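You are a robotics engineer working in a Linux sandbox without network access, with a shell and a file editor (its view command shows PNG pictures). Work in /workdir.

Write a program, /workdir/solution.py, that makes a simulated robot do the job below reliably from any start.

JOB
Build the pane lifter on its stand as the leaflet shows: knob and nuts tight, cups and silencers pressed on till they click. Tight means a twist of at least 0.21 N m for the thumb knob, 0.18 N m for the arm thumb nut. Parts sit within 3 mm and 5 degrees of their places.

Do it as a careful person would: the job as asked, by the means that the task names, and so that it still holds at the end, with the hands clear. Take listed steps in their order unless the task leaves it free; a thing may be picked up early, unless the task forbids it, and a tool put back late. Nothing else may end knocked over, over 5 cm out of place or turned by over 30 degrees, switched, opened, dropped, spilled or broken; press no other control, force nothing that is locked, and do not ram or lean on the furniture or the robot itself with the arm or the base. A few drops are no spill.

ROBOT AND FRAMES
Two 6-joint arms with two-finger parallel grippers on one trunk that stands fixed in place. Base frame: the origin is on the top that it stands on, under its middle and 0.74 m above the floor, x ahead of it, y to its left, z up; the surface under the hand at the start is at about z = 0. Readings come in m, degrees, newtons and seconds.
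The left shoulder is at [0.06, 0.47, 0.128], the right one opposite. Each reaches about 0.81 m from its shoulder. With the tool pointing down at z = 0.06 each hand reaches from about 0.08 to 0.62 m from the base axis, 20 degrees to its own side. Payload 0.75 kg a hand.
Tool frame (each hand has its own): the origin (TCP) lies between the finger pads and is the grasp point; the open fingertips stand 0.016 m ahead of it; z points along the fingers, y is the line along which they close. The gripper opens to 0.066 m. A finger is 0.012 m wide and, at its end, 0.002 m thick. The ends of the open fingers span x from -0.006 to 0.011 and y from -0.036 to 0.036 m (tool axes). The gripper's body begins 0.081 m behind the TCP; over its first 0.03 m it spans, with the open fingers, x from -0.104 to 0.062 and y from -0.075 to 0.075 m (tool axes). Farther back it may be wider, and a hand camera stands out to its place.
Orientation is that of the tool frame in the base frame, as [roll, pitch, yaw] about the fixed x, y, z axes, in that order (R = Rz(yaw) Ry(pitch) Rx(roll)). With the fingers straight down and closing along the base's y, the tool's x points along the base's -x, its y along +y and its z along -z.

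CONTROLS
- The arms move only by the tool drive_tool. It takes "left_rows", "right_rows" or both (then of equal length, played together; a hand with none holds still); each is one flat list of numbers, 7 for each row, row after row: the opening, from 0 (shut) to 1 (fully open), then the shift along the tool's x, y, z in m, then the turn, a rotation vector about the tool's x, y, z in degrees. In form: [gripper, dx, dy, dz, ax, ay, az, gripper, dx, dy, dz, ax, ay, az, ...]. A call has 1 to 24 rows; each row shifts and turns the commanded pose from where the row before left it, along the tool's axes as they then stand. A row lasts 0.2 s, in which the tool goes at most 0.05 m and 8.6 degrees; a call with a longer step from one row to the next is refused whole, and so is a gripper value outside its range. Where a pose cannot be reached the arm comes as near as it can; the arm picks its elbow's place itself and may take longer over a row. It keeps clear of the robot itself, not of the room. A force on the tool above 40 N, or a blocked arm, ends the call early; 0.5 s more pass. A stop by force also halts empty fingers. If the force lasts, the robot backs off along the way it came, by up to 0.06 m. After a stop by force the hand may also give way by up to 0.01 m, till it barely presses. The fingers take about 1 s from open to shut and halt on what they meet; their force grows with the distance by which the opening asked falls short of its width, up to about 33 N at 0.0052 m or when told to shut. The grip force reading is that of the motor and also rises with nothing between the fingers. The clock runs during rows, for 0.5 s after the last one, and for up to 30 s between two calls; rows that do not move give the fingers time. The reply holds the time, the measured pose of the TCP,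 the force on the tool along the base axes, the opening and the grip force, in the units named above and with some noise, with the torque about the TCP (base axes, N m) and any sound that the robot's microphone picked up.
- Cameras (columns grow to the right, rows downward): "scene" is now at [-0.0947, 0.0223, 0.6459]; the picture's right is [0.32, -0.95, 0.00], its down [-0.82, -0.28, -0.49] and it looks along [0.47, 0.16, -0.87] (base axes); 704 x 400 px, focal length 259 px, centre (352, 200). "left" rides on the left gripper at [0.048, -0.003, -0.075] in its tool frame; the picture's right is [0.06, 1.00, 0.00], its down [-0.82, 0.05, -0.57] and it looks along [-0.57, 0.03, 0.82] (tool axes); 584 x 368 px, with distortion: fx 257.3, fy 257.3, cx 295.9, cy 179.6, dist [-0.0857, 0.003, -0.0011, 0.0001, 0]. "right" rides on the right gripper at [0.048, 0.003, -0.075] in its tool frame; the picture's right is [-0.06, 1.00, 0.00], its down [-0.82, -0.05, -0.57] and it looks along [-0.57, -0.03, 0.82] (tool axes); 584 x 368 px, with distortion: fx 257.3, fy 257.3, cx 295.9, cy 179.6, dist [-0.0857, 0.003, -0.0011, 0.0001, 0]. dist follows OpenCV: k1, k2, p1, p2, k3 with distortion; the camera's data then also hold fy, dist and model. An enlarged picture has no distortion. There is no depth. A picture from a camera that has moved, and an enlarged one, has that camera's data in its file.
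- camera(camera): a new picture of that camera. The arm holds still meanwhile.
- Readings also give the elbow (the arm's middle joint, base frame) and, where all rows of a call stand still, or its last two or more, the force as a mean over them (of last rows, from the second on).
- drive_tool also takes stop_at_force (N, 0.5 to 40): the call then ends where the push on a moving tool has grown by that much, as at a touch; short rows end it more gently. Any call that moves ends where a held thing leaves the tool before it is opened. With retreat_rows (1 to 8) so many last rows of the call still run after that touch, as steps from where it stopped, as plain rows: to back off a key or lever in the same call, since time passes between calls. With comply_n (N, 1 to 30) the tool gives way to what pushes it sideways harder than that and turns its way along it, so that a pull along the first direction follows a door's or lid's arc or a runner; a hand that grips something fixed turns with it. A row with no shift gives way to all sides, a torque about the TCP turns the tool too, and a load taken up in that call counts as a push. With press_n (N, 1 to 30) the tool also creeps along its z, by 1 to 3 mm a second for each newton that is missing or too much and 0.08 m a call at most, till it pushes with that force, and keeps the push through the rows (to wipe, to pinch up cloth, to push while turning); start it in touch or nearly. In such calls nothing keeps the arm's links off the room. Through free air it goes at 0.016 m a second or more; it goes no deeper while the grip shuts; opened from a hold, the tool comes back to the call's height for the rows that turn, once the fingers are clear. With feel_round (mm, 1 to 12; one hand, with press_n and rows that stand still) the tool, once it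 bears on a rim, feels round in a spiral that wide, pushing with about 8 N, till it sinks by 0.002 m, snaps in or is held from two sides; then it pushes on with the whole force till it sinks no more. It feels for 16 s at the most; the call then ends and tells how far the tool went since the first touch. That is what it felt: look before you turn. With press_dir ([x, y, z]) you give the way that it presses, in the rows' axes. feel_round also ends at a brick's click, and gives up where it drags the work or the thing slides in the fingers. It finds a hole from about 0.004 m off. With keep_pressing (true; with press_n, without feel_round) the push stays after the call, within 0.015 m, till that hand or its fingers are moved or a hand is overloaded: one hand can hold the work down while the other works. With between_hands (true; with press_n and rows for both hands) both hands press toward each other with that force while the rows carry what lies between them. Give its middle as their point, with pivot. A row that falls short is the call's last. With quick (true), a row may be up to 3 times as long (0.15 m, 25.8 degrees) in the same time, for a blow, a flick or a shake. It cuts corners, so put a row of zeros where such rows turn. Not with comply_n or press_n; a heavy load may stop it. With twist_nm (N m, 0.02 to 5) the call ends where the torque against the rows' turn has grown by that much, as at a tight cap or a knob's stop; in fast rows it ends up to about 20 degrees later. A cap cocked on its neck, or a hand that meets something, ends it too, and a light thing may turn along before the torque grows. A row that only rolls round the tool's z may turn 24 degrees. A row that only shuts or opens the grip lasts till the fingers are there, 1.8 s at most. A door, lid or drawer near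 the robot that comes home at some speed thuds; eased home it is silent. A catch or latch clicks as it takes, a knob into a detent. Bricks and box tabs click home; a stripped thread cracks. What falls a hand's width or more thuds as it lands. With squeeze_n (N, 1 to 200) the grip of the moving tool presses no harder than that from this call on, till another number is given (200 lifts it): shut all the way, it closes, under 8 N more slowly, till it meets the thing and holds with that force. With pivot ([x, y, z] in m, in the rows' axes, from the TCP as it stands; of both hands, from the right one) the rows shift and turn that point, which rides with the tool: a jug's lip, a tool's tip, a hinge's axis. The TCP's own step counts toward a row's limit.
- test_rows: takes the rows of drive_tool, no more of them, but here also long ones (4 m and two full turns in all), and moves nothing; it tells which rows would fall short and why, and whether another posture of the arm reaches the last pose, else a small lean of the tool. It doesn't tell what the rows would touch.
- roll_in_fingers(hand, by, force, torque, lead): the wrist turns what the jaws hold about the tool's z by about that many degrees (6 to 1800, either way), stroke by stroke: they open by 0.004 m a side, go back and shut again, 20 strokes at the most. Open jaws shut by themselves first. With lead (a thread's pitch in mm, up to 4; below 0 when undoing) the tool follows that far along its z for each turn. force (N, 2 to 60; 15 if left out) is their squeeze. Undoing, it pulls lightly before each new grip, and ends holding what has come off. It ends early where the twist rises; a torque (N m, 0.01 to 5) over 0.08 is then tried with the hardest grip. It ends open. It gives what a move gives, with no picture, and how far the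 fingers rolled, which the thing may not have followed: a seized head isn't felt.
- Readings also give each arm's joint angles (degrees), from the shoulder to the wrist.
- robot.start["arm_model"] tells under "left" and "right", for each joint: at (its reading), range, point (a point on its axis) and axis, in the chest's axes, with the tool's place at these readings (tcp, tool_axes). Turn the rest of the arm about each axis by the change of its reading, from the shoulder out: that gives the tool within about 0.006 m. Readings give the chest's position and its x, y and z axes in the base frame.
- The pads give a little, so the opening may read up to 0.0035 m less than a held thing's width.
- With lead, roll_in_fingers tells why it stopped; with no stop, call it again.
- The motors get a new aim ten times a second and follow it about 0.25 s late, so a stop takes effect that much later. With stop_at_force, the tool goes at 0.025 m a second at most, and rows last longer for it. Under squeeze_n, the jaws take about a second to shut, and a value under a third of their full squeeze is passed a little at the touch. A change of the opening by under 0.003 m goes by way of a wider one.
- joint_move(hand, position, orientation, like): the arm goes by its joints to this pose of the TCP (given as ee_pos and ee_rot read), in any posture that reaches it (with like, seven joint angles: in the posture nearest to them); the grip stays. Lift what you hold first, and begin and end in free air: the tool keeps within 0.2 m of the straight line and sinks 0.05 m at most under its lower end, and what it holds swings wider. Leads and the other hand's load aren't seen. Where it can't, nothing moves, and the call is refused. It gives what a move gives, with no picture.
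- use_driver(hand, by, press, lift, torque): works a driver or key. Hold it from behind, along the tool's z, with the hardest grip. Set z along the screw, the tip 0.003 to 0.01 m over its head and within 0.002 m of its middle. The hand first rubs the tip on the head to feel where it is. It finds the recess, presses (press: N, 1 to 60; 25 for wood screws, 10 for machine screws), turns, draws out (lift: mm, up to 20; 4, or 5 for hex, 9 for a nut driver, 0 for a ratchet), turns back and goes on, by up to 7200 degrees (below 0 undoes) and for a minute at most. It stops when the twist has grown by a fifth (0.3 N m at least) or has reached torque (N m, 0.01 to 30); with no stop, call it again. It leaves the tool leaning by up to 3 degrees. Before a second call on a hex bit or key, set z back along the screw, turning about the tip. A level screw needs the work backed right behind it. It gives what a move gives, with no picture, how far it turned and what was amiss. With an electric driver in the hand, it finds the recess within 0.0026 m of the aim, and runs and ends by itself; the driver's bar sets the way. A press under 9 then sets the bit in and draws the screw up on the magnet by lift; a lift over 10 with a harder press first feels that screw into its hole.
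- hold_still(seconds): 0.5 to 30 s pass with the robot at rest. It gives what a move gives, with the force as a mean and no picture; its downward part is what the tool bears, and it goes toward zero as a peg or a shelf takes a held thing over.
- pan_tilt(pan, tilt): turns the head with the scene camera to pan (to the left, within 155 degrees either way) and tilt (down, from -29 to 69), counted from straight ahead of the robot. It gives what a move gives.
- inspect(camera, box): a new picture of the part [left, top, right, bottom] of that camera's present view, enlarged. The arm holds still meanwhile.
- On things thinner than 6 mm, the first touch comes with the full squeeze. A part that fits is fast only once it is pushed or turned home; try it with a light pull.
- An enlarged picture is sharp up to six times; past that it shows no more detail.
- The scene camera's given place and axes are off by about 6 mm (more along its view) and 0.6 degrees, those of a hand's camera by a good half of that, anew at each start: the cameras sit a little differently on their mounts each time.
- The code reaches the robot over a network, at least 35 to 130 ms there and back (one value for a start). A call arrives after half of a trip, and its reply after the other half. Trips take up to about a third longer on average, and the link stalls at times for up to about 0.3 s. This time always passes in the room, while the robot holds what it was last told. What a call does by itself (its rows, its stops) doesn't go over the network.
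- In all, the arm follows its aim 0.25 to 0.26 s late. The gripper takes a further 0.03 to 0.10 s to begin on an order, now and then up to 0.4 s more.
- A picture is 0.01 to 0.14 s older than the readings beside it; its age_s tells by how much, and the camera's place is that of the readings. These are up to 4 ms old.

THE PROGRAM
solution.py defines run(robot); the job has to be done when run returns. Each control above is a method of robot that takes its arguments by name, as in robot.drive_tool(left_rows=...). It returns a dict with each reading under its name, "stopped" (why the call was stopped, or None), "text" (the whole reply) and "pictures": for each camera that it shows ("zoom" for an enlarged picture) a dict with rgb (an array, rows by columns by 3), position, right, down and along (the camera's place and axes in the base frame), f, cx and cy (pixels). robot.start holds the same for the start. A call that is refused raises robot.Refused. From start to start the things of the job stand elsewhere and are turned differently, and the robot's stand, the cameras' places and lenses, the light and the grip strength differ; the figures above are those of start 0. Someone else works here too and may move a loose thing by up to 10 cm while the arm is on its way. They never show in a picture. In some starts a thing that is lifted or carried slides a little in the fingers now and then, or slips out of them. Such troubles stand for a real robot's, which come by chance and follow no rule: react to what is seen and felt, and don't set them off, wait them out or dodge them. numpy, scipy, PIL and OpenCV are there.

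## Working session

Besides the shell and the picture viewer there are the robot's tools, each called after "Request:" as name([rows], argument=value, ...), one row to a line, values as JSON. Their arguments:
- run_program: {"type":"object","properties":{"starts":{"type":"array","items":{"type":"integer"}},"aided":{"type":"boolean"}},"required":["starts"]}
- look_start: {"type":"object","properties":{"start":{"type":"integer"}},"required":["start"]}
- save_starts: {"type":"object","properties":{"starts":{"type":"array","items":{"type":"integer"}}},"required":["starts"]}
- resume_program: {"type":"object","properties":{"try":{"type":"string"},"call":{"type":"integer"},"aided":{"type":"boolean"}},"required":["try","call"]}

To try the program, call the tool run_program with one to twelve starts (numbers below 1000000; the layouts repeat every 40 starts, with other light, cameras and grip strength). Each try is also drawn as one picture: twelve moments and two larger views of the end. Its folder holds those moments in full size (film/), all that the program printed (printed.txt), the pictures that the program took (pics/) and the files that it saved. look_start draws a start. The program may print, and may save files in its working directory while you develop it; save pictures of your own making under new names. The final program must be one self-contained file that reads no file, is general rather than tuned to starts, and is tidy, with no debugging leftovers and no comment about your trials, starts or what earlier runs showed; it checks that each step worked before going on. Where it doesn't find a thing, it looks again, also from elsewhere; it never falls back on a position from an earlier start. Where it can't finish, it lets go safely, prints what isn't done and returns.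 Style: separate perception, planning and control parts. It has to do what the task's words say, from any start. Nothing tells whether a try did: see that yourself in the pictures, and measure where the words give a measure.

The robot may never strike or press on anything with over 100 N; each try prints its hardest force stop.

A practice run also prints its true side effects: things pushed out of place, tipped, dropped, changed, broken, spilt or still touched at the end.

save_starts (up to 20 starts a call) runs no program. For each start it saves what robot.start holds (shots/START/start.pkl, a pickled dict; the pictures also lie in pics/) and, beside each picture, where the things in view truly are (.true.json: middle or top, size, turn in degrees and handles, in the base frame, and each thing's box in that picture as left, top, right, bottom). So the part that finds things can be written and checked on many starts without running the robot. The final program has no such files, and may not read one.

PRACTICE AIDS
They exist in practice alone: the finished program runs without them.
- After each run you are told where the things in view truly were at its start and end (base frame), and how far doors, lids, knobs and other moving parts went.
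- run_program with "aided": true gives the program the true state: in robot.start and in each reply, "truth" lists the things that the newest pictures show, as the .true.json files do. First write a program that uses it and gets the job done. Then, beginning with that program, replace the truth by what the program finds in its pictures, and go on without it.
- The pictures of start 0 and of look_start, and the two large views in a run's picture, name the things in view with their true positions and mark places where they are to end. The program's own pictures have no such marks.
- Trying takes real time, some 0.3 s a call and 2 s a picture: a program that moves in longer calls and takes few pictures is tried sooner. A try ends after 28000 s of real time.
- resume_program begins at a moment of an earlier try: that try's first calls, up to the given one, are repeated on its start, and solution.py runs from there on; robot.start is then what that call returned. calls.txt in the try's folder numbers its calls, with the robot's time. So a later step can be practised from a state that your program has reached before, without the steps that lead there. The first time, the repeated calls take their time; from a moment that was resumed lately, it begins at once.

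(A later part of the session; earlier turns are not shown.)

```bash
cd /workdir; cat dev/hook.py; cat dev/ev dev/lg; cat dev/st.py; cat dev/t5.py
```

```text
import os, sys, time, pickle, traceback
np.set_printoptions(precision=1, suppress=True, linewidth=250)
_LOG = None; _N = [0, 0]; _JOB = [None]
def _say(*a):
    _LOG.write(f"{_N[1]:.0f}s c{_N[0]} " + " ".join(str(x) for x in a) + "\n"); _LOG.flush()
_DROP = [None]; _TRUE = {}; _START = int(os.getcwd().split('start')[-1]); _RNG = np.random.default_rng(_START)
def _inject(s, k):
    a = _DROP[0]; _DROP[0] = None; key = a.side + '_rows'; rows = np.reshape(k[key], (-1, 7)); n = int(_RNG.integers(0, min(10, len(rows) - 3)))
    rows = rows[:n + 3].copy(); w = unit(_RNG.normal(size=3) * (1, 1, 0.2)) * 8.3
    rows[n:, 4:] = w; rows[n + 1:, 0] = min(1, (a.width + 0.02) / 0.066)
    back = np.zeros((3, 7)); back[:, 4:] = -w; back[:, 0] = rows[-1, 0]
    _say('INJECT', a.held.kind.name, 'row', n)
    s.robot.drive_tool(**{key: np.r_[rows, back].ravel().tolist()})
    r = dict(s.robot.drive_tool(**{key: [0.] * 7})); _N[0] += 1; r['stopped'] = 'the held thing left the tool'; s.last = r
    return r
class _Dumper(pickle.Pickler):
    def persistent_id(s, o):
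        if isinstance(o, Kind): return ('kind', o.name)
        if isinstance(o, type) and globals().get(o.__name__) is o: return ('class', o.__name__)
def _dump():
    J = _JOB[0]; os.makedirs('st', exist_ok=True)
    with open(f'st/{_N[0]:04d}.pkl', 'wb') as f: _Dumper(f).dump(J.planner)
class _Proxy:
    def __init__(s, robot): s.robot = robot; s.start = robot.start; s.Refused = robot.Refused
    def __getattr__(s, name):
        def call(**k):
            _N[0] += 1
            if _DROP[0] is not None and name == 'drive_tool' and _DROP[0].held and len(k.get(_DROP[0].side + '_rows', ())) > 35: return _inject(s, k)
            r = getattr(s.robot, name)(**k)
            _N[1] = r.get('time', _N[1]); s.last = r
            pickle.dump((_N[0], name, k, {a: b for a, b in r.items() if a != 'pictures'}), _CALLS); _CALLS.flush()
            if r.get('heard'): _say('HEARD', r['heard'])
            if r.get('stopped'): _say('STOP', r['stopped'])
            return r
        return call
def _overlay(W, v, arm, found):
    im = v.rgb.copy(); cam = arm.camera if arm else W.scene; C = inverse(cam.pose())
    for b in W.in_sight(v, arm, cam)[:8]:
        u = Matcher(v, b.kind.shape, W.screens(arm, [b])).samples(C @ b.pose(), 5)[1]
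        for x in u: im[int(x[1] + .5), int(x[0] + .5)] = (255, 0, 255) if b in found else (0, 255, 255)
    return im
def _wrap(cls, name, before=None, after=None):
    f = getattr(cls, name)
    def g(self, *a, **k):
        if before: before(self, *a, **k)
        r = f(self, *a, **k)
        if after: after(self, r, *a, **k)
        return r
    setattr(cls, name, g)
def _short(b): return b.kind.name.split()[-1][:3] + {'loose': '', 'held': '*', 'mounted': '^'}.get(b.state, '') if isinstance(b, Body) else 'F'
def _held(arm):
    b = arm.held
    return f"held {apply(b.local, b.grip.point) * 1000} {np.degrees(wrap(math.atan2(b.local[0, 2], b.local[2, 2]) - math.pi)):.1f} rx{np.degrees(b.local[1, 2]):.1f} w{arm.width * 1000:.1f}" if b else ''
def _obs(W, found, v, arm=None):
    _say(' look', arm.side[0] if arm else 's', ' '.join(f"{_short(b)}{m.quality:.2f}" for b, m in list(found.items())[:7]), _held(arm) if arm else '')
    cv2.imwrite(f'ov/{_N[0]:04d}.jpg', _overlay(W, v, arm, found)[..., ::-1], [cv2.IMWRITE_JPEG_QUALITY, 92])
def _mis(place, body):
    a, h, t = place.misfit(body); return f"aside {a * 1000:.1f} h {h * 1000:.1f} ang {np.degrees(t):.1f}"
_wrap(World, 'observe', after=_obs)
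_wrap(World, 'add', after=lambda W, r, b, c: _LOG and b.state != 'robot' and _say(' add', b.kind.name, b.rest, b.middle()[:2] * 1000))
_wrap(World, 'forget', before=lambda W, b: _say(' forget', b.kind.name, b.state, b.middle() * 1000))
_wrap(Job, 'pick', before=lambda J, g: _say('PICK', g.body.kind.name, g.body.rest, g.arm.side, g.body.middle() * 1000, 'lean %.0f' % np.degrees(math.acos(np.clip(-(g.body.pose() @ g.local)[2, 2], -1, 1))), '' if g.way is UP else g.way, 'cpu %.0f' % time.process_time()))
_wrap(Job, 'put_down', before=lambda J, a, d: _say('PUT', d.rest, 'spill' * d.spills, d.pose[:2, 3] * 1000, 'lean %.0f' % np.degrees(math.acos(np.clip(-(d.pose @ inverse(a.held.local))[2, 2], -1, 1)))))
_wrap(Job, 'mount', before=lambda J, a, d: _say('MOUNT', d.place.name, a.side, d.pose[:3, 3] * 1000))
def _vec(a, p): return (a.tool()[:3, :3].T @ ((a.held.pose() - p.seat())[:3, 3] * (1, 1, 0)))[:2] * 1000
def _at(a, d): return '%s v %s' % (_mis(d.place, a.held), _vec(a, d.place)) if d.place else ''
_wrap(Job, 'lower', after=lambda J, r, a, d, s, e, g: _say(' lower %.1f -> %.1f:' % (s * 1000, e * 1000), ' '.join(_STEPS[-9:]), _at(a, d), 'F', _JOB[1].last[a.side + '_ft_force']), before=lambda *a: _STEPS.clear())
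_wrap(Job, 'enter', after=lambda J, r, a, d, *x: _say(' entered', d.place.kind.name, _at(a, d), 'st %.3f' % a.linkage.stretch(a.linkage.forward(a.readings))))
def _rub(H, r, radius):
    a = H.arm
    _say(' rub %.1f' % (radius * 1000), 'd', difference(_RUB[0], a.tool())[:3] * 1000, 'F', _JOB[1].last[a.side + '_ft_force'])
_RUB = [None]
_wrap(Hand, 'rub', before=lambda H, r: _RUB.__setitem__(0, H.arm.tool()), after=_rub)
_wrap(Job, 'press', after=lambda J, r, a, d: _say(' pressed', _mis(d.place, a.held)))
_wrap(Job, 'tighten', after=lambda J, r, h, p: _say(' tighten', r, ' '.join(_TW)), before=lambda *a: _TW.clear())
_wrap(Job, 'regrip', after=lambda J, r, a, p: _say(' regrip w%.1f' % (a.width * 1000), apply(inverse(a.tool()), apply(p.seat(), p.kind.grip().point)) * 1000))
_wrap(Job, 'confirm', after=lambda J, r, a, p: _say('DONE', p.name, _mis(p, p.body)))
_wrap(Job, 'mend', before=lambda J, p: _say('MEND', p.name, _mis(p, p.body)))
_STEPS = []; _TW = []
_wrap(Hand, 'step', after=lambda H, r, *a, **k: _STEPS.append('%.1f/%.1f' % (np.hypot(*r[:2]) * 1000, -r[2] * 1000)))
_wrap(Hand, 'reach', before=lambda *a, **k: _STEPS.clear(), after=lambda H, r, *a, **k: _say(' reach', ' '.join(_STEPS)))
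_wrap(Hand, 'roll', after=lambda H, r, *a, **k: _TW.append('%.0f:%.2f' % (np.degrees(H.arm.readings[5]), H.twist())))
_wrap(Job, '__init__', after=lambda J, r, robot: _JOB.__setitem__(0, J))
_RF = ['']
_wrap(World, 'refind', before=lambda W, v, a: _RF.__setitem__(0, _held(a)), after=lambda W, r, v, a: _held(a) != _RF[0] and _say(' refind', _RF[0], '->', _held(a)))
_print = print
def print(*a):
    _dump()
    _say('##', *a)
    if _START < 80 or 'Setback' not in str(a[0]): _print(f'{_N[1]:.0f}s c{_N[0]}', *(str(x)[:110] if 'Traceback' not in str(x) else x for x in a))
_run = run
def run(robot):
    global _LOG, _CALLS
    _CALLS = open('calls.pkl', 'wb'); pickle.dump((0, 'start', {}, {a: b for a, b in robot.start.items() if a != 'pictures'}), _CALLS)
    os.makedirs('ov', exist_ok=True); _LOG = open('log.txt', 'w'); _JOB.append(_Proxy(robot))
    try: _run(_JOB[1])
    except Exception: print(traceback.format_exc()[-900:])
    import resource; _print('cpu %.0f mem %.0f' % (time.process_time(), resource.getrusage(0).ru_maxrss / 1000))

def _tidy(J):
    W = J.world
    for i in range(12):
        arm = J.holder()
        if arm: J.attempt(J.bring, arm, J.deliveries >= 2); continue
        lost = [k for k in KINDS if len(W.things(k)) < min(k.count, _HAVE[k])]
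        if lost:
            _dump(); _say('SEARCH', [k.name for k in lost])
            if not J.scout.search(lambda: all(len(W.things(k)) >= min(k.count, _HAVE[k]) for k in KINDS)):
                for k in KINDS: _HAVE[k] = len(W.things(k))
                return 'LOST'
        odd = [b for b in W.things(state='loose') if b.rest != 'upright' and b not in _GIVEN]
        if not odd: return 'ok %d' % i
        if i == 11: _GIVEN.extend(odd)
        J.attempt(J.fetch, J.first_place(odd[0].kind), odd[:1])
    return 'STUCK'
_HAVE = {}; _GIVEN = []
def _drop_test(J):
    J.scout.search(lambda: J.world.things(STAND)); J.stand.body = J.world.things(STAND)[0]
    J.scout.calibrate(J.stand.body); J.scout.search(J.world.is_complete); W = J.world
    for k in KINDS: _HAVE[k] = len(W.things(k))
    def mount(arm, d):
        body = arm.held; _say('WOULD MOUNT', d.place.name)
        J.scout.go(arm, J.aim(arm, d, d.place.entries[0] + 30 * MM)); _say(' load', J.check_load(arm)); J.bring(arm, True)
    J.mount = mount; out = []
    kinds = [BEAM, EJECTOR, CROSS_ARM, CROSS_ARM, KNOB, NUT, SILENCER, SLEEVE, CUP, CUP, NUT]
    for i in _RNG.permutation(len(kinds)):
        kind = kinds[i]; bodies = [b for b in W.things(kind, 'loose') if b not in _GIVEN]
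        if not bodies or _N[0] > 900: continue
        J.attempt(J.fetch, J.first_place(kind), [bodies[_RNG.integers(len(bodies))]])
        if not J.holder(): continue
        c0 = _N[0]; _DROP[0] = J.holder(); J.attempt(J.bring, J.holder(), False); _DROP[0] = None
        out.append('%s c%d %s' % (kind.name.split()[-1], c0, _tidy(J))); _say('RESULT', out[-1])
    _print('; '.join(out))
if 80 <= _START < 120: Job.work = _drop_test; Job.finish = lambda J: J.attempt(J.scout.park)
if 120 <= _START < 200:
    _wrap(Job, 'bring', before=lambda J, a, aside: _DROP.__setitem__(0, a if J.deliveries == 0 and _RNG.random() < 0.25 else None))
#!/bin/bash
# ev RUN_START FROM [TO]
grep -E "PICK|PUT|MOUNT|##|DONE|INJECT|forget| add|refind|MEND|HEARD (p|t)" /workdir/runs/$1/log.txt | awk -v a=$2 -v b=${3:-99999} '{c=substr($2,2)+0} c>=a&&c<=b' | cut -d' ' -f2- | sed -E 's/ +cpu [0-9]+//; s/silencer/sil/g; s/thumb //g; s/suction //; s/Setback: //; s/ +/ /g; s/\.[0-9]*( |\])/\1/g' | cut -c1-90 | paste -sd';' 
#!/bin/bash
# lg RUN_START A B [width]
awk -v a=$2 -v b=$3 '{c=substr($2,2)+0} c>=a&&c<=b' /workdir/runs/$1/log.txt | grep -v " TRUE \| look s" | cut -d' ' -f2- | cut -c1-${4:-130}
import pickle, sys, os
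sys.path.insert(0, '/workdir/dev')
import prog
from prog import *
np.set_printoptions(precision=1, suppress=True, linewidth=200)
class U(pickle.Unpickler):
    def persistent_load(s, pid):
        if pid[0] == 'kind':
            return next(v for v in vars(prog).values() if isinstance(v, Kind) and v.name == pid[1])
        return getattr(prog, pid[1])
def load(run, n):
    with open(f'/workdir/runs/{run}/st/{n:04d}.pkl', 'rb') as f: return U(f).load()
def show(P):
    for b in P.world.bodies:
        if b.state != 'robot': print(b.kind.name, b.state, b.rest, b.middle() * 1000, 'yaw %.0f' % np.degrees(heading(b.pose())), 'score %.2f' % b.score)
def plan(P, path='/tmp/m.png', extra=()):
    im = np.full((900, 1300, 3), 255, np.uint8)
    for b in P.world.bodies:
        pts = apply(b.pose(), b.kind.skin)
        col = (0, 0, 255) if b.kind is CROSS_ARM else (255, 0, 0) if b.kind is EJECTOR else (0, 160, 160) if b.kind is SLEEVE else (0, 0, 0) if b.kind is CUP else (130, 130, 130)
        for x, y, z in pts: cv2.circle(im, (int(650 - y * 1000), int(800 - x * 1000)), 1, col, -1)
    for pts in extra:
        for x, y, z in pts: cv2.circle(im, (int(650 - y * 1000), int(800 - x * 1000)), 1, (0, 200, 0), -1)
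    cv2.imwrite(path, im)
def calls(run):
    out = []
    with open(f'/workdir/runs/{run}/calls.pkl', 'rb') as f:
        while True:
            try: out.append(pickle.load(f))
            except EOFError: return out
import json, glob
def pic_of(run, n):
    """The picture taken by call n."""
    C = calls(run); r = next(c for c in C if c[0] == n)
    idx = sum(1 for c in C if c[1] in ('camera', 'inspect') and c[0] <= n)
    cam = r[2]['camera'] if r[1] == 'camera' else 'zoom'
    fs = sorted(glob.glob(f'/workdir/runs/{run}/pics/*.png'))
    return fs, idx, cam
def raw(f):
    c = json.load(open(f[:-4] + '.json')); c = {k: (np.array(v) if isinstance(v, list) else v) for k, v in c.items()}
    c['rgb'] = cv2.imread(f)[..., ::-1].copy(); return c
def views(run):
    fs = sorted(glob.glob(f'/workdir/runs/{run}/pics/*.png'), key=lambda f: int(os.path.basename(f).split('_')[0]))[3:]
    ns = [c[0] for c in calls(run) if c[1] in ('camera', 'inspect')]
    assert len(fs) == len(ns), (len(fs), len(ns))
    return dict(zip(ns, fs))
from st import *
import collections
def why(P, body):
    sp = Space(P.world, body); cnt = collections.Counter(); best=[]
    for s in ((0,) if body.kind.is_round else (0,-.025,.025)):
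      for tool in P.grasps(body, s):
        for arm in P.world.arms.values():
            if P.strain(arm, tool) == math.inf: cnt['strain']+=1; continue
            tools = list(P.column(arm, tool, (0, 0.012, 0.028, P.HOVER, 0.07), 0.3, UP, 0.7))
            if any(t is None for t in tools): cnt['reach']+=1; continue
            rows=[]; held = inverse(tool) @ body.pose()
            for t in tools:
                j = arm.joints_for(t); shoulder, _, elbow, wrist = arm.linkage.chain(j)[1][:4]
                rows.append(dict(f=sp.around(finger_shape(body.grip.opening), t), b=sp.around(GRIPPER_BODY, t), z=apply(t, GRIPPER_BODY.corners)[:, 2].min(),
                   rob=GRIPPER_BODY.distance(apply(inverse(t), sp.robot), sp.FAR + sp.SHY) - sp.SHY, wr=np.hypot(*(wrist - shoulder)[:2]) - 0.135,
                   load=body.kind.shape.distance(apply(inverse(t @ held), sp.apart), .03)))
            m = {k: round(min(r[k] for r in rows)*1000) for k in rows[0]}
            best.append((min(m.values()), arm.side, s, round(np.degrees(math.acos(-tool[2,2]))), m))
    print(cnt); [print(b) for b in sorted(best, key=lambda b:-b[0])[:4]]
if __name__ == '__main__':
    P = load(sys.argv[1], int(sys.argv[2])); kind = next(k for k in KINDS if sys.argv[3] in k.name)
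    for b in P.world.things(kind,'loose'): print(b.middle()*1000, b.rest, np.degrees(heading(b.pose())), b.pose()[:3,2].round(2)); why(P,b); print(P.take(b, lambda *_: 0, reserve=0.3)[0])
    plan(P)
```

```bash
cd /workdir; sed -n 150,212p parts/g_job.py; sed -n 1,140p parts/d_world.py
```

```text
        """Sets aside the parts that the growing lifter would cover, also those that have fallen there meanwhile."""
        for _ in range(12):
            fresh = [body for body in self.world.things(state="loose") if body not in self.cleared]
            body = next(filter(self.planner.is_in_the_way, fresh), None)
            self.cleared.update(fresh[:fresh.index(body) + 1] if body else fresh)
            if body is None:
                return
            self.set_aside(body)

    def set_aside(self, body):
        """Moves a loose part to a free spot. False if it could not be taken."""
        for _ in range(3):
            if self.holder() is None and body in self.world.bodies:
                self.attempt(self.fetch, self.first_place(body.kind), [body], True)
        was_taken = self.holder() is not None
        for _ in range(3):
            if self.holder():
                self.attempt(self.bring, self.holder(), True)
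        return was_taken

    def fill(self, place):
        for _ in range(self.ACTIONS):
            if self.holder() is None:
                self.clear_site()
            arm = self.holder()
            if arm is not None:
                self.attempt(self.bring, arm, arm.held.kind is not place.kind or self.deliveries >= 2)
            elif place.body:
                self.attempt(self.mend, place)
            elif self.scout.search(lambda: self.world.things(place.kind, "loose")):
                self.attempt(self.fetch, place, self.world.things(place.kind, "loose"))
            else:
                raise Unfinished(f"no part was found for the {place.name}")
            if place.is_done:
                return
        raise Unfinished(f"the {place.name} would not go on")

    # Setbacks --------------------------------------------------------------------------

    def attempt(self, action, *arguments):
        known = len(self.world.bodies)
        try:
            action(*arguments)
        except Setback as setback:
            print(f"Setback: {setback}")
            try:
                for arm in self.hands:
                    if arm not in self.scout.parked:
                        self.back_off(arm)
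                if len(self.world.bodies) < known:
                    self.scout.scan()
                    self.scout.search(self.world.is_complete)
            except Setback as further:
                print(f"Setback while backing off: {further}")

    def back_off(self, arm):
        """Notes what a hand has lost, opens it if it is empty and lifts it clear."""
        hand = self.hands[arm]
        hand.relax()
        if arm.held and not self.still_holds(arm):
            self.world.forget(arm.held)
        if arm.held is None and hand.opening == 0:
            hand.set_opening(arm.width + FINGER_GAP)
# ======================================================================================
# Perception: where everything is
# ======================================================================================

class Node:
    """A frame whose pose on its parent is roughly known. The unknowns are shifts and turns along the parent's axes."""

    size = 6

    def __init__(self, parent, local):
        self.parent, self.local = parent, local

    def pose(self):
        return self.local if self.parent is None else self.parent.pose() @ self.local

    def twists(self):
        """How the frame moves, in the base frame, with each of its unknowns."""
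        return adjoint(self.pose()) @ adjoint(frame(axes=self.local[:3, :3].T))

    def spread(self, covariance):
        """The covariance of the unknowns for one that is given in the frame's own axes."""
        axes = adjoint(frame(axes=self.local[:3, :3]))
        return axes @ covariance @ axes.T

    def correct(self, step):
        self.local = frame(self.local[:3, 3] + step[:3], turn(step[3:]) @ self.local[:3, :3])


class Joints(Node):
    """An arm's joints: each truly stands off its reading by an offset, and gives way under the arm's weight."""

    size = 12

    def __init__(self, parent, linkage, readings):
        super().__init__(parent, None)
        self.linkage, self.errors = linkage, np.zeros(12)
        self.set(readings)

    def set(self, readings):
        self.readings, self.load = readings, self.linkage.weight(readings)
        self.correct(0)

    def spread(self, covariance):
        return covariance

    def hidden(self, load):
        return self.errors[:6] + self.errors[6:] * load

    def correct(self, step):
        self.errors += step
        self.local, self.points, self.axes = self.linkage.chain(self.readings + self.hidden(self.load))

    def twists(self):
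        twists = adjoint(self.parent.pose()) @ np.r_[np.cross(self.points, self.axes).T, self.axes.T]
        return np.c_[twists, twists * self.load]


class Body(Node):
    """A thing. Its state is loose, held, mounted, fixed or robot."""

    def __init__(self, kind, parent, local, state, rest="upright"):
        super().__init__(parent, local)
        self.kind, self.state, self.rest = kind, state, rest
        self.score = self.detail = 0.0      # how well it was recognised, and in how many pixels to the metre

    def middle(self):
        return apply(self.pose(), self.kind.middle)

    @property
    def grip(self):
        return self.kind.grip(self.rest)


class Estimate:
    """An extended Kalman filter over the unknowns of all nodes."""

    MODEL_ERROR = scatter(0.15, 0.15)

    def __init__(self):
        self.priors, self.spans, self.covariance = {}, {}, np.zeros((0, 0))

    def add(self, node, covariance):
        count = len(self.covariance)
        self.priors[node], self.spans[node] = covariance, slice(count, count + node.size)
        self.covariance = np.pad(self.covariance, (0, node.size))
        self.loosen(node, covariance)
        return node

    def remove(self, node):
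        span, start = self.spans.pop(node), 0
        del self.priors[node]
        self.covariance = np.delete(np.delete(self.covariance, span, 0), span, 1)
        for other in self.spans:
            self.spans[other], start = slice(start, start + other.size), start + other.size

    def loosen(self, node, covariance, keep=1.0):
        span = self.spans[node]
        self.covariance[span] *= keep
        self.covariance[:, span] *= keep
        self.covariance[span, span] += node.spread(covariance)

    def restart(self):
        """Keeps the present values, but with the first uncertainty."""
        for node, covariance in self.priors.items():
            self.loosen(node, covariance, keep=0.0)

    def expect(self, body, camera):
        """The body's pose as the camera should see it, its covariance, and its slopes by the unknowns."""
        slopes = np.zeros((6, len(self.covariance)))
        for node, sign in ((body, 1), (camera, -1)):
            while node is not None:
                slopes[:, self.spans[node]] += sign * node.twists()
                node = node.parent
        slopes = adjoint(inverse(body.pose())) @ slopes
        return inverse(camera.pose()) @ body.pose(), slopes @ self.covariance @ slopes.T + self.MODEL_ERROR, slopes

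    def update(self, body, camera, match):
        expected, covariance, slopes = self.expect(body, camera)
        prior = np.linalg.inv(covariance)
        after = np.linalg.inv(prior + match.information)
        gain = self.covariance @ slopes.T @ prior
        step = gain @ after @ (match.pull + match.information @ difference(expected, match.pose))
        goal = expected @ nudge(slopes @ step)
        for _ in range(2):
            for node, span in self.spans.items():
                node.correct(step[span])
            step = gain @ difference(inverse(camera.pose()) @ body.pose(), goal)
        self.covariance -= gain @ (covariance - after) @ gain.T
        self.covariance = (self.covariance + self.covariance.T) / 2


class Arm:
    """What is known of one arm. Joint angles are always those that the robot reads."""

    SWAY = scatter(0.35, 0.12)      # what the model of the joints leaves unexplained in any one posture

    def __init__(self, side, start, estimate):
        self.side, self.estimate = side, estimate
        self.linkage = Linkage(start["arm_model"][side], np.array(start["chest position"]))
        tool = self.read_pose(start)
```

```bash
cd /workdir/dev; python3 ../build.py none; OMP_NUM_THREADS=1 python3 t5.py 041_start26 396 cross; grep -n "class Linkage" -A 95 ../parts/b_models.py
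```

```text
[447.4 -84.1   5.8] upright 172.85138603778057 [0. 0. 1.]
Counter({'strain': 40, 'reach': 12})
(-2, 'right', 0, 15, {'f': 24, 'b': 30, 'z': 91, 'rob': 30, 'wr': 438, 'load': -2})
(-3, 'right', 0, 0, {'f': 25, 'b': 30, 'z': 91, 'rob': 30, 'wr': 411, 'load': -3})
(-3, 'right', 0, 15, {'f': 26, 'b': 30, 'z': 73, 'rob': 30, 'wr': 437, 'load': -3})
(-3, 'right', 0, 15, {'f': 16, 'b': 16, 'z': 91, 'rob': 30, 'wr': 378, 'load': -3})
inf
181:class Linkage:
182-    """The kinematics of one arm: waist, shoulder, elbow and a wrist whose three axes meet in a point."""
183-
184-    MASSES = np.array([0.8, 0.3, 0.5, 0.7])      # upper arm, elbow, forearm and hand, in kg
185-
186-    def __init__(self, model, chest):
187-        real = [0, 1, 3, 4, 5, 6]
188-        points = np.array(model["point"])[real] + chest
189-        self.shoulder = points[1]
190-        self.upper = np.linalg.norm(points[2] - points[1])
191-        self.fore = np.linalg.norm(points[4] - points[2])
192-        self.hand = np.linalg.norm(np.add(model["tcp"], chest) - points[4])
193-        upper = points[2] - points[1]
194-        self.crank = math.atan2(np.cross(UP, upper) @ model["axis"][1], upper[2]) - math.radians(model["at"][1])
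195-        mirror = np.sign(model["axis"][0][2])
196-        self.signs = np.array([mirror, 1, 1, mirror, 1, mirror])
197-        self.low, self.high = np.radians(model["range"])[real].T
198-
199-    def from_readings(self, degrees):
200-        return np.radians(np.delete(degrees, 2)) * self.signs
201-
202-    def refined(self, joints, pose):
203-        """The joint angles that agree best with rounded readings of themselves and of the tool's pose."""
204-        tool, points, axes = self.chain(joints)
205-        weights = np.r_[np.ones(3) / (0.06 * MM), np.ones(3) / (0.03 * DEGREE)]
206-        slopes = weights[:, None] * (adjoint(inverse(tool)) @ np.r_[np.cross(points, axes).T, axes.T])
207-        stiffness = slopes.T @ slopes + np.eye(6) / (0.03 * DEGREE) ** 2
208-        return joints + np.linalg.solve(stiffness, slopes.T @ (weights * difference(tool, pose)))
209-
210-    def to_readings(self, joints):
211-        return np.insert(np.degrees(joints * self.signs), 2, 0.0).tolist()
212-
213-    def chain(self, joints):
214-        """The tool's pose, and a point on each joint's axis with that axis."""
215-        waist = about_z(joints[0])
216-        elbow = self.shoulder + self.upper * waist @ about_y(joints[1] + self.crank)[:, 2]
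217-        forearm = waist @ about_y(joints[1] + joints[2])
218-        wrist = elbow + self.fore * forearm[:, 2]
219-        hand = forearm @ about_z(joints[3]) @ about_y(joints[4])
220-        points = np.array([self.shoulder, self.shoulder, elbow, wrist, wrist, wrist])
221-        axes = np.array([UP, waist[:, 1], waist[:, 1], forearm[:, 2], hand[:, 1], hand[:, 2]])
222-        return frame(wrist + self.hand * hand[:, 2], hand @ about_z(joints[5])), points, axes
223-
224-    def forward(self, joints):
225-        return self.chain(joints)[0]
226-
227-    def stretch(self, pose):
228-        """How far the wrist lies from the shoulder, as a share of the arm's length."""
229-        return np.linalg.norm(pose[:3, 3] - self.hand * pose[:3, 2] - self.shoulder) / (self.upper + self.fore)
230-
231-    def inverse(self, pose):
232-        """The joint angles for a pose of the tool, elbow up, or None where it lies out of reach."""
233-        x, y, z = pose[:3, 3] - self.hand * pose[:3, 2] - self.shoulder
234-        span = math.hypot(x, y, z)
235-        cosine = (span ** 2 - self.upper ** 2 - self.fore ** 2) / (2 * self.upper * self.fore)
236-        if abs(cosine) >= 1:
237-            return None
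238-        bend = math.acos(cosine)
239-        upper = math.acos(z / span) - math.atan2(self.fore * math.sin(bend), self.upper + self.fore * cosine)
240-        waist = math.atan2(y, x)
241-        rest = (about_z(waist) @ about_y(upper + bend)).T @ pose[:3, :3]
242-        return np.array([waist, upper - self.crank, bend + self.crank, math.atan2(rest[1, 2], rest[0, 2]),
243-                         math.acos(np.clip(rest[2, 2], -1, 1)), math.atan2(rest[2, 1], -rest[2, 0])])
244-
245-    def allows(self, joints, margin=0.0):
246-        return joints is not None and np.all(joints > self.low + margin) and np.all(joints < self.high - margin)
247-
248-    def weight(self, joints):
249-        """The torque of the arm's own weight about each joint."""
250-        pose, points, axes = self.chain(joints)
251-        shoulder, elbow, wrist = points[0], points[2], points[3]
252-        places = np.array([(shoulder + elbow) / 2, (2 * elbow + wrist) / 3, (elbow + 4 * wrist) / 5,
253-                           (wrist + pose[:3, 3]) / 2])
254-        borne = np.array([[1, 1, 1, 1]] * 2 + [[0, 1, 1, 1]] + [[0, 0, 0, 1]] * 3) * self.MASSES
255-        lever = borne @ places - borne.sum(1)[:, None] * points
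256-        return 9.81 * (lever[:, 0] * axes[:, 1] - lever[:, 1] * axes[:, 0])
257-
258-    def pushing(self, joints, force):
259-        """The torque about each joint that pushes the tool down with a force."""
260-        pose, points, axes = self.chain(joints)
261-        return force * (np.cross(pose[:3, 3] - points, -UP) * axes).sum(1)
```

```bash
cd /workdir/dev; ./lg 041_start24 850 1010 170 | grep -v "^c[0-9]*  reach" | head -90
```

```text
c855 HEARD snap
c855  lower 12.5 -> -2.0: 0.9/0.8 0.0/0.1 0.9/0.4 0.4/-0.1 0.8/-0.6 aside 0.8 h -0.1 ang 0.1 v [-0.6 -0.6] F [7.3, 10.7, 8.8]
c855  entered suction cup aside 0.8 h -0.1 ang 0.1 v [-0.6 -0.6] st 0.928
c855  pressed aside 0.8 h -0.1 ang 0.1
c859  look r F0.97 arm^0.96 cup^0.94 hol0.59 cup0.82 sta0.95 
c859 DONE far right cup aside 0.3 h 0.6 ang 0.5
c859 PICK suction cup upright right [350.3 -81.4  21.1] lean 0  cpu 189
c861  look r F1.00 cup1.00 arm^0.95 sle^1.00 
c865  look r F0.99 cup0.95 
c869 MOUNT near right cup right [200.  -15.3 102.3]
c873  look r cup*0.91 arm^0.86 sta0.96 sle^0.81 held [ 2.1 -0.1 -4.7] -0.5 rx0.5 w34.4
c877  look r cup*0.92 arm^0.66 sta0.86 bea^0.90 eje^1.00 sle^0.87 kno^0.97 held [ 2.1 -0.1 -4.7] -0.4 rx0.6 w34.4
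c882  lower 12.5 -> -2.0: 0.1/0.4 1.0/1.5 2.7/3.1 2.9/2.8 aside 3.0 h 9.3 ang 0.3 v [2.9 0.4] F [1.8, 0.9, 10.6]
c883  rub 1.8 d [-1.5  1.7  7.8] F [-0.5, -4.1, 1.6]
c885  lower 1.5 -> -2.0: 0.2/1.7 0.1/2.7 aside 2.9 h 0.7 ang 0.2 v [1.5 2.5] F [0.3, 2.4, 8.4]
c885  entered suction cup aside 2.9 h 0.7 ang 0.2 v [1.5 2.5] st 0.846
c886  look r cup*0.56 arm^0.78 sta0.73 bea^0.84 eje^1.00 sil^0.95 held [ 3.5 -0.1 -6.4] -2.2 rx0.5 w33.6
c887 ## Setback: the near right cup has not gone on straight
c890  look r cup*0.57 bea^0.83 arm^0.83 sta0.89 eje^0.91 sle^0.89 arm^0.63 held [ 3.5 -0.1 -6.4] -2.9 rx0.6 w33.6
c890 MOUNT near right cup right [200.2 -16.2 101.6]
c892  look r cup*0.70 arm^0.91 sta0.96 sle^0.80 held [  4.7  -0.1 -10.3] -4.1 rx0.9 w33.6
c896  look r cup*0.71 arm^0.79 sta0.86 bea^0.89 eje^0.98 sle^1.00 kno^0.84 held [  4.9  -0.1 -10.6] -4.2 rx1.0 w33.6
c902  lower 12.5 -> -2.0: 2.0/3.2 2.1/3.2 aside 2.3 h 13.7 ang 0.5 v [2.2 0.2] F [0.6, 1.1, 11.4]
c903 ## Setback: something is in the way of the near right cup
c906  look r cup*0.56 bea^0.86 arm^0.91 sta0.96 eje^0.89 arm^0.72 sil^0.90 held [  4.9  -0.1 -10.5] -4.4 rx1.1 w32.8
c906 PUT upright  [ 220. -240.] lean 5
c909  look r cup*0.66 hol0.54 held [  6.   -0.  -13.3] -5.1 rx1.3 w32.8
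c910  look r cup*0.66 hol0.62 held [  6.1  -0.  -13.4] -5.1 rx1.4 w32.8
c915  lower 7.0 -> -6.0: 0.5/1.4 0.7/3.1 0.9/3.1  F [-1.8, -2.0, 17.5]
c919  look r F0.99 hol0.77 cup1.00 
c919 PICK suction cup upright right [ 225.3 -244.3   21.3] lean 0  cpu 201
c921  look r F0.99 hol0.79 cup1.00 
c925  look r F0.98 hol0.74 cup0.96 
c929 MOUNT near right cup right [198.9 -15.1 101.1]
c932  look r cup*0.82 arm^0.86 sta0.95 sle^0.90 held [ 3.  -0.  -4.3] -0.4 rx-0.1 w34.1
c936  look r cup*0.88 arm^0.86 sta0.84 bea^0.89 eje^0.95 sle^0.93 kno^0.96 held [ 3.  -0.  -4.3] -0.5 rx-0.2 w34.1
c943  lower 12.5 -> -2.0: 0.2/0.9 0.5/2.8 2.2/1.8 2.2/3.7 2.9/3.5 aside 3.1 h 10.0 ang 0.5 v [ 3.1 -0.4] F [4.0, 4.9, 12.7]
c944  rub 1.8 d [-1.1  0.2  6.9] F [-0.6, -1.6, 0.9]
c946  lower 3.0 -> -2.0: 0.5/1.8 0.6/2.0 aside 2.1 h -0.0 ang 0.4 v [ 2.  -0.8] F [2.1, 6.5, 12.5]
c946  entered suction cup aside 2.1 h -0.0 ang 0.4 v [ 2.  -0.8] st 0.843
c947  refind held [ 3.  -0.  -4.3] -0.5 rx-0.2 w33.9 -> held [ 3.4 -0.1 -6.8] -11.4 rx0.7 w33.9
c947  look r cup*0.89 arm^0.78 sta0.77 bea^0.88 eje^0.94 sil^0.95 kno^0.92 held [ 3.4 -0.1 -6.8] -11.4 rx0.8 w33.9
c948 ## Setback: the near right cup has not gone on straight
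c951  look r cup*0.91 bea^0.74 arm^0.88 sta0.92 eje^0.91 sle^0.88 arm^0.65 held [ 3.4 -0.1 -6.8] -11.3 rx0.8 w33.8
c951 MOUNT near right cup right [198.7 -15.1 100.6]
c953  look r cup*0.89 sta0.97 arm^0.94 sle^0.72 bea^0.75 held [ 3.3 -0.2 -6.6] -11.5 rx1.0 w33.9
c957  look r cup*0.91 bea^0.50 eje^0.66 sta0.94 arm^0.78 sil^0.90 kno^0.83 held [ 3.3 -0.2 -6.5] -11.2 rx1.0 w33.9
c964  lower 12.5 -> -2.0: 0.4/0.3 0.7/1.9 3.3/2.4 3.3/4.3 3.4/3.9 aside 3.6 h 8.4 ang 0.6 v [ 3.5 -0.7] F [1.2, 0.3, 8.2]
c965 HEARD snap
c965  rub 1.8 d [-8.  -0.4  7. ] F [-0.8, -0.4, 2.3]
c965  lower -0.0 -> -2.0:  aside 3.2 h -0.0 ang 0.5 v [-3.1 -0.7] F [-0.8, -0.4, 2.3]
c965  entered suction cup aside 3.2 h -0.0 ang 0.5 v [-3.1 -0.7] st 0.832
c965  pressed aside 3.2 h -0.0 ang 0.5
c969  look r F1.00 eje^0.65 sta0.99 arm^0.85 cup^1.00 sil^0.86 sil^0.84 
c969 DONE near right cup aside 0.4 h 1.3 ang 0.1
c971 ## The pane lifter is built.
```

```bash
cd /workdir/dev; cat zoom.py | head -30; OMP_NUM_THREADS=1 python3 zoom.py 3 2 180 100 440 330 041_start24:877 041_start24:886 041_start24:896 041_start24:936 041_start24:947 041_start24:957; grep -n "^CUP" -B1 -A 8 ../parts/b_models.py; grep -n "^SLEEVE" -A4 ../parts/b_models.py;  grep -n "^CROSS_ARM" -A8 ../parts/b_models.py
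```

```text
"""zoom.py run:call ... : enlarged raw pictures"""
from ds import *
from mont import mont
box = tuple(map(int, sys.argv[3:7])); ims=[]; labs=[]
for a in sys.argv[7:]:
    run, n = a.split(':'); V = allviews(run); n = min(k for k in V if k >= int(n))
    ims.append(raw(V[n])['rgb'][box[1]:box[3], box[0]:box[2]]); labs.append(f'{run[4:]} {n}')
mont(ims, int(sys.argv[1]), '/tmp/m.png', float(sys.argv[2]), labs)
160-SLEEVE = Kind("sleeve", sleeve_shape(), "yellow", 1, count=4, is_round=True)
161:CUP = Kind("suction cup", cup_shape(), "neutral", 4, BLACK, count=4, is_round=True)
162-
163-BEAM.may_rest(lying=90).held("upright", 6, 3.5, 32).held("lying", 25, 4, 12, spill=("upright", 50))
164-EJECTOR.may_rest(lying=90).held("upright", 10, 4, 32).held("lying", 25, 4, 22, spill=("upright", 42))
165-CROSS_ARM.may_rest(lying=90).held("upright", 8, 2, 24).held("lying", 18, 3, 12, spill=("upright", 40))
166-KNOB.may_rest(lying=51, edge=90, inverted=180).held("upright", 12, 3, 30.5, pad=1.5)
167-NUT.may_rest(lying=56, edge=90, inverted=180).held("upright", 11, 3, 24.5, pad=1.5)
168-SILENCER.may_rest(lying=90, inverted=180).held("upright", 17, 3, 15.5)
169-SLEEVE.may_rest(lying=90).held("upright", 12, 3, 17)
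170:CUP.may_rest(lying=71, inverted=180).held("upright", 30, 20, 34.5).held("inverted", 26, 2, 19.5, spill=("lying", 110))
171-KINDS = (STAND, HOLDER, BEAM, EJECTOR, CROSS_ARM, KNOB, NUT, SILENCER, SLEEVE, CUP)
172-
173-GRIPPER_BODY = (Shape().box(-28, 28, -75, 75, -106, -81).box(38, 62, -11, 11, -92, -70).box(28, 50, -11, 11, -106, -85)
174-                .box(-104, -28, -28, 28, -150, -102).box(-32, 28, -28, 28, -215, -106))
175-POLE = Kind("pole", Shape().cone(0, 0, 0, 16, 54).cone(0, 0, 16, 60, 42).hull(
176-    [(x + dx, dy, z) for x, z in ((0, 60), (-230, 400)) for dx in (-30, 30) for dy in (-30, 30)]), "neutral", 3)
177-ARM_BASE = Kind("arm base", Shape().cone(0, 0, 0, 20, 108).cone(0, 0, 20, 82, 72).cone(0, 0, 82, 165, 58)
178-                .box(-200, -60, -52, 52, 0, 62), "neutral", 4)
160:SLEEVE = Kind("sleeve", sleeve_shape(), "yellow", 1, count=4, is_round=True)
161-CUP = Kind("suction cup", cup_shape(), "neutral", 4, BLACK, count=4, is_round=True)
162-
163-BEAM.may_rest(lying=90).held("upright", 6, 3.5, 32).held("lying", 25, 4, 12, spill=("upright", 50))
164-EJECTOR.may_rest(lying=90).held("upright", 10, 4, 32).held("lying", 25, 4, 22, spill=("upright", 42))
--
169:SLEEVE.may_rest(lying=90).held("upright", 12, 3, 17)
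170-CUP.may_rest(lying=71, inverted=180).held("upright", 30, 20, 34.5).held("inverted", 26, 2, 19.5, spill=("lying", 110))
171-KINDS = (STAND, HOLDER, BEAM, EJECTOR, CROSS_ARM, KNOB, NUT, SILENCER, SLEEVE, CUP)
172-
173-GRIPPER_BODY = (Shape().box(-28, 28, -75, 75, -106, -81).box(38, 62, -11, 11, -92, -70).box(28, 50, -11, 11, -106, -85)
156:CROSS_ARM = Kind("cross arm", cross_arm_shape(), "red", 1, count=2, weight=0.7)
157-KNOB = Kind("thumb knob", thumb_shape(15.9, 18.7, 9.6, 7.4, 4.3), "neutral", 1, BLACK, count=1, is_round=True)
158-NUT = Kind("thumb nut", thumb_shape(12.85, 16, 8.3, 6.9, 3.4), "neutral", 1, METAL, count=2, is_round=True)
159-SILENCER = Kind("silencer", silencer_shape(), "neutral", 1, WHITE, count=2, is_round=True)
160-SLEEVE = Kind("sleeve", sleeve_shape(), "yellow", 1, count=4, is_round=True)
161-CUP = Kind("suction cup", cup_shape(), "neutral", 4, BLACK, count=4, is_round=True)
162-
163-BEAM.may_rest(lying=90).held("upright", 6, 3.5, 32).held("lying", 25, 4, 12, spill=("upright", 50))
164-EJECTOR.may_rest(lying=90).held("upright", 10, 4, 32).held("lying", 25, 4, 22, spill=("upright", 42))
165:CROSS_ARM.may_rest(lying=90).held("upright", 8, 2, 24).held("lying", 18, 3, 12, spill=("upright", 40))
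166-KNOB.may_rest(lying=51, edge=90, inverted=180).held("upright", 12, 3, 30.5, pad=1.5)
167-NUT.may_rest(lying=56, edge=90, inverted=180).held("upright", 11, 3, 24.5, pad=1.5)
168-SILENCER.may_rest(lying=90, inverted=180).held("upright", 17, 3, 15.5)
169-SLEEVE.may_rest(lying=90).held("upright", 12, 3, 17)
170-CUP.may_rest(lying=71, inverted=180).held("upright", 30, 20, 34.5).held("inverted", 26, 2, 19.5, spill=("lying", 110))
171-KINDS = (STAND, HOLDER, BEAM, EJECTOR, CROSS_ARM, KNOB, NUT, SILENCER, SLEEVE, CUP)
172-
173-GRIPPER_BODY = (Shape().box(-28, 28, -75, 75, -106, -81).box(38, 62, -11, 11, -92, -70).box(28, 50, -11, 11, -106, -85)
```

View /tmp/m.png

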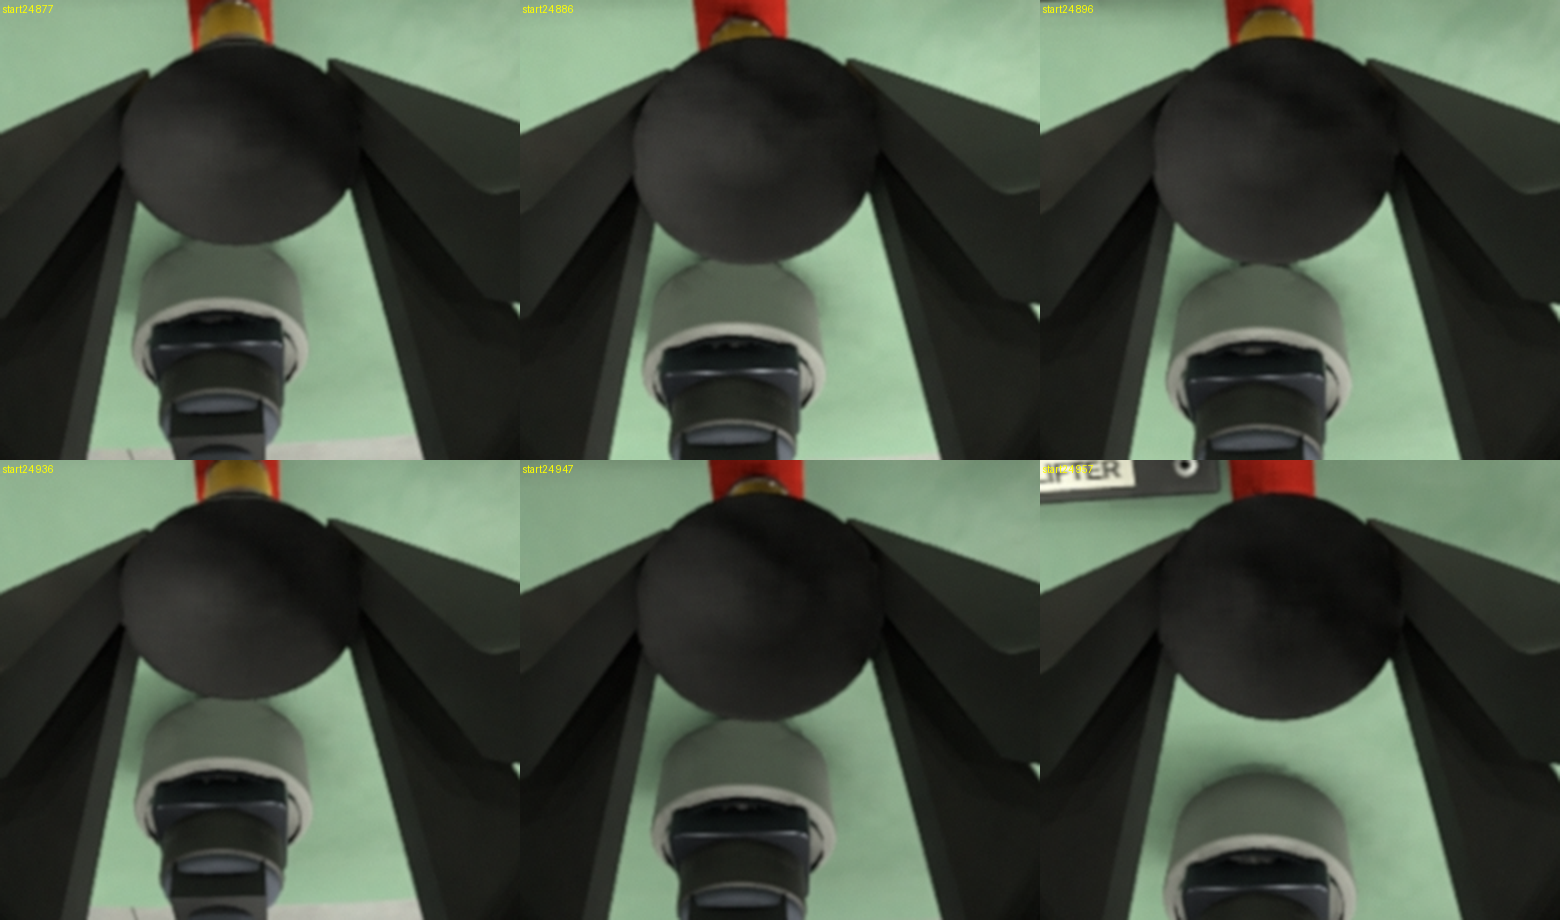

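```bash
cd /workdir/dev; grep -n "def cup_shape" -A 8 ../parts/b_models.py; grep -n "def cross_arm_shape" -A 10 ../parts/b_models.py; ./lg 041_start27 915 960 170 | grep -v "^c[0-9]*  reach" | head -40;  ./lg 041_start27 1060 1150 170 | grep -v "^c[0-9]*  reach" | head -50
```

```text
116:def cup_shape():
117-    shape = Shape().cone(0, 0, 19.5, 29.5, 10.4, 19.8, rims=(0, 0))
118-    shape.cone(0, 0, 29.5, 31, 19.8, rims=(0, 1), sides=0)
119-    shape.cone(0, 0, 14.6, 19.5, 14.2, 10.4, rims=(1, 0)).cone(0, 0, 12, 14.6, 10.4, 14.2, rims=(0, 0))
120-    return shape.cone(0, 0, 0, 12, 9.9, rims=(1, 0)).ring(0, 0, 0, 4.2)
121-
122-
123-def leaflet_shape():
124-    """A sheet that leans back from its foot on the y axis, cut in strips so that each has a height of its own."""
96:def cross_arm_shape():
97-    shape = Shape().box(-72.9, 72.9, -12, 12, 0, 11.5).ring(0, 0, 11.5, 3.3, weight=3)
98-    for end in (-1, 1):
99-        shape.cone(POST * end, 0, 11.5, 14.8, 8.9, sides=0).cone(POST * end, 0, 14.8, 50, 3.85, rims=(0, 1))
100-    return shape
101-
102-
103-def thumb_shape(radius, height, hub, neck, bore):
104-    shape = Shape().cone(0, 0, neck, height, radius).cone(0, 0, 0, neck, hub, rims=(1, 0))
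105-    return shape.ring(0, 0, height, bore).ring(0, 0, 0, bore)
106-
c915  rub 1.8 d [ 0.6  0.5 -0.1] F [-2.4, 4.4, 13.0]
c916  rub 3.0 d [0.1 0.3 0.1] F [-0.3, 1.1, 14.0]
c919  look l cup*0.98 arm^0.85 sta0.79 eje^0.97 held [ 4.7 -0.1 -6.9] -3.6 rx-0.5 w34.2
c924  lower 12.5 -> -2.0: 0.2/1.7 0.1/3.7 0.1/3.6 aside 1.3 h 12.1 ang 0.2 v [ 0.8 -1. ] F [-1.0, 0.2, 16.4]
c925  rub 1.8 d [ 0.7  0.5 -0.1] F [-0.5, 1.1, 11.9]
c926  rub 3.0 d [0.3 0.2 0. ] F [-3.3, 5.9, 11.0]
c929  look l cup*1.00 arm^0.84 sta0.85 eje^0.97 held [ 4.6 -0.1 -6.7] -4.2 rx-0.5 w34.2
c933  lower 12.5 -> -2.0: 0.2/1.9 0.2/3.9 0.3/3.9 aside 1.8 h 12.4 ang 0.3 v [0.8 1.6] F [-0.5, -0.6, 16.8]
c934  rub 1.8 d [0.3 0.6 0.1] F [-1.2, 0.1, 12.9]
c935  rub 3.0 d [0.3 0.3 0.1] F [-0.2, 0.6, 12.2]
c937 ## Setback: the near left cup keeps catching
c940  look l cup*0.98 arm^0.87 sta0.88 arm^0.91 eje^0.98 sle^0.89 sle^0.96 held [ 4.6 -0.1 -6.5] -4.6 rx-0.5 w34.2
c940 MOUNT near left cup left [252.4 176.4 102.4]
c942  look l cup*0.98 arm^0.90 sta0.87 sle^0.92 held [ 4.4 -0.1 -6.2] -5.6 rx-0.4 w34.2
c946  look l cup*0.98 arm^0.84 sta0.83 eje^0.87 held [ 4.3 -0.1 -5.9] -6.1 rx-0.4 w34.2
c950  lower 12.5 -> -2.0: 0.4/0.6 0.4/2.6 0.5/2.6 aside 0.6 h 11.1 ang 0.3 v [0.1 0.6] F [1.2, -0.8, 14.5]
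c951  rub 1.8 d [0.3 0.3 0.1] F [-3.9, 6.4, 9.6]
c952  rub 3.0 d [0.4 0.2 0.1] F [1.6, -2.8, 13.1]
c955  look l cup*0.96 arm^0.89 sta0.83 bea^0.53 eje^1.00 held [ 4.3 -0.  -5.9] -6.5 rx-0.4 w34.2
c959  lower 12.5 -> -2.0: 0.5/0.8 0.5/2.7 0.4/2.6 aside 0.5 h 11.1 ang 0.2 v [-0.3  0.4] F [0.6, -2.9, 15.3]
c960  rub 1.8 d [0.6 0.5 0.3] F [-0.2, 0.1, 12.1]
c1062  look r cup*0.95 bea^0.61 sta0.92 eje^0.97 arm^0.83 arm^0.90 sle^0.88 held [ 4.7  0.2 -6.4] -29.5 rx-0.1 w34.2
c1066  look r cup*0.96 bea^0.74 sta0.99 arm^0.76 eje^0.96 arm^0.86 sil^0.85 held [ 4.6  0.2 -6.4] -29.4 rx-0.1 w34.2
c1074  lower 12.5 -> -2.0: 0.6/0.3 0.6/2.3 0.7/4.2 2.7/3.4 aside 3.0 h 9.9 ang 0.6 v [ 2.3 -1.1] F [0.1, 6.1, 11.0]
c1075  rub 1.8 d [-1.4  2.1  4.7] F [1.0, -1.3, 4.2]
c1079  lower 5.2 -> -2.0: 0.5/1.3 0.4/2.8 0.2/1.8 0.1/2.9 aside 3.8 h 0.9 ang 0.2 v [3.1 1.2] F [-1.3, 0.1, 9.2]
c1079  entered suction cup aside 3.8 h 0.9 ang 0.2 v [3.1 1.2] st 0.823
c1080  look r cup*1.00 bea^0.67 sta0.96 arm^0.64 eje^0.97 sil^0.70 kno^0.93 held [ 4.3  0.2 -7.1] -29.3 rx0.0 w34.2
c1081 ## Setback: the near right cup has not gone on straight
c1084  look r cup*0.93 bea^0.79 arm^0.84 sta0.99 arm^0.90 eje^0.95 sil^0.76 held [ 4.4  0.2 -7.1] -29.3 rx0.1 w34.2
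c1084 MOUNT near right cup right [254.2 -17.5 101.5]
c1086  look r cup*0.95 bea^0.62 sta0.95 eje^0.99 arm^0.83 arm^0.87 sle^0.88 held [ 4.5  0.2 -7.1] -29.2 rx0.2 w34.2
c1090  look r cup*0.98 bea^0.78 sta0.98 arm^0.76 eje^0.95 arm^0.93 sil^0.66 held [ 4.4  0.3 -7.1] -29.2 rx0.3 w34.2
c1096  lower 12.5 -> -2.0: 0.3/0.8 0.1/2.7 2.0/1.8 2.1/3.8 2.2/3.8 aside 2.4 h 10.3 ang 0.5 v [2. 0.] F [1.5, -0.2, 10.4]
c1097  rub 1.8 d [ 2.1 -0.6  1.8] F [2.7, 3.9, 10.2]
c1098  rub 3.0 d [-6.5  1.7  5.6] F [1.4, 7.3, 4.7]
c1100  lower 1.7 -> -2.0: 0.3/1.9 0.3/3.7 aside 2.4 h 1.6 ang 0.3 v [1.9 0.9] F [-0.2, -0.2, 7.9]
c1100  entered suction cup aside 2.4 h 1.6 ang 0.3 v [1.9 0.9] st 0.824
c1101  look r cup*0.96 bea^0.68 sta0.95 arm^0.67 eje^0.98 sil^0.76 kno^0.89 held [ 4.6  0.3 -7.2] -29.0 rx0.4 w34.2
c1105  rub 1.5 d [ 1.2 -0.1  0.8] F [-2.8, -4.6, 16.7]
c1108  rub 1.5 d [-0.  -0.1  0.2] F [1.4, 7.3, 21.8]
c1109 ## Setback: the near right cup does not click
c1112  look r cup*0.95 bea^0.82 arm^0.78 sta1.00 arm^0.93 eje^0.95 sil^0.71 held [ 4.5  0.3 -7.3] -28.8 rx0.5 w33.9
c1112 PUT upright  [ 220. -240.] lean 29
c1114  look r cup*0.96 held [ 4.4  0.3 -7.4] -28.9 rx0.7 w33.9
c1115  look r cup*0.96 held [ 4.4  0.3 -7.3] -29.0 rx0.9 w33.9
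c1123  lower 7.0 -> -6.0: 0.5/-0.0 0.5/0.0 0.4/0.5 0.7/1.7 1.6/3.6 2.4/3.5  F [-0.1, 1.0, 14.6]
c1127  look r F1.00 cup1.00 
c1127 PICK suction cup upright right [ 217.1 -238.2   21.4] lean 0  cpu 174
c1131  look r F1.00 hol0.86 cup1.00 
c1135  look r F0.96 cup1.00 hol0.86 
c1139 MOUNT near right cup right [255.1 -17.6 101.4]
c1142  look r cup*0.91 arm^0.87 sta0.96 sle^0.88 arm^0.93 held [ 2.3  0.  -5.1] -0.9 rx-0.0 w33.9
c1147  look r cup*0.91 arm^0.88 sta0.92 bea^0.96 eje^0.95 sle^0.86 kno^0.89 held [ 2.4  0.  -5.1] -0.8 rx-0.1 w33.9
```

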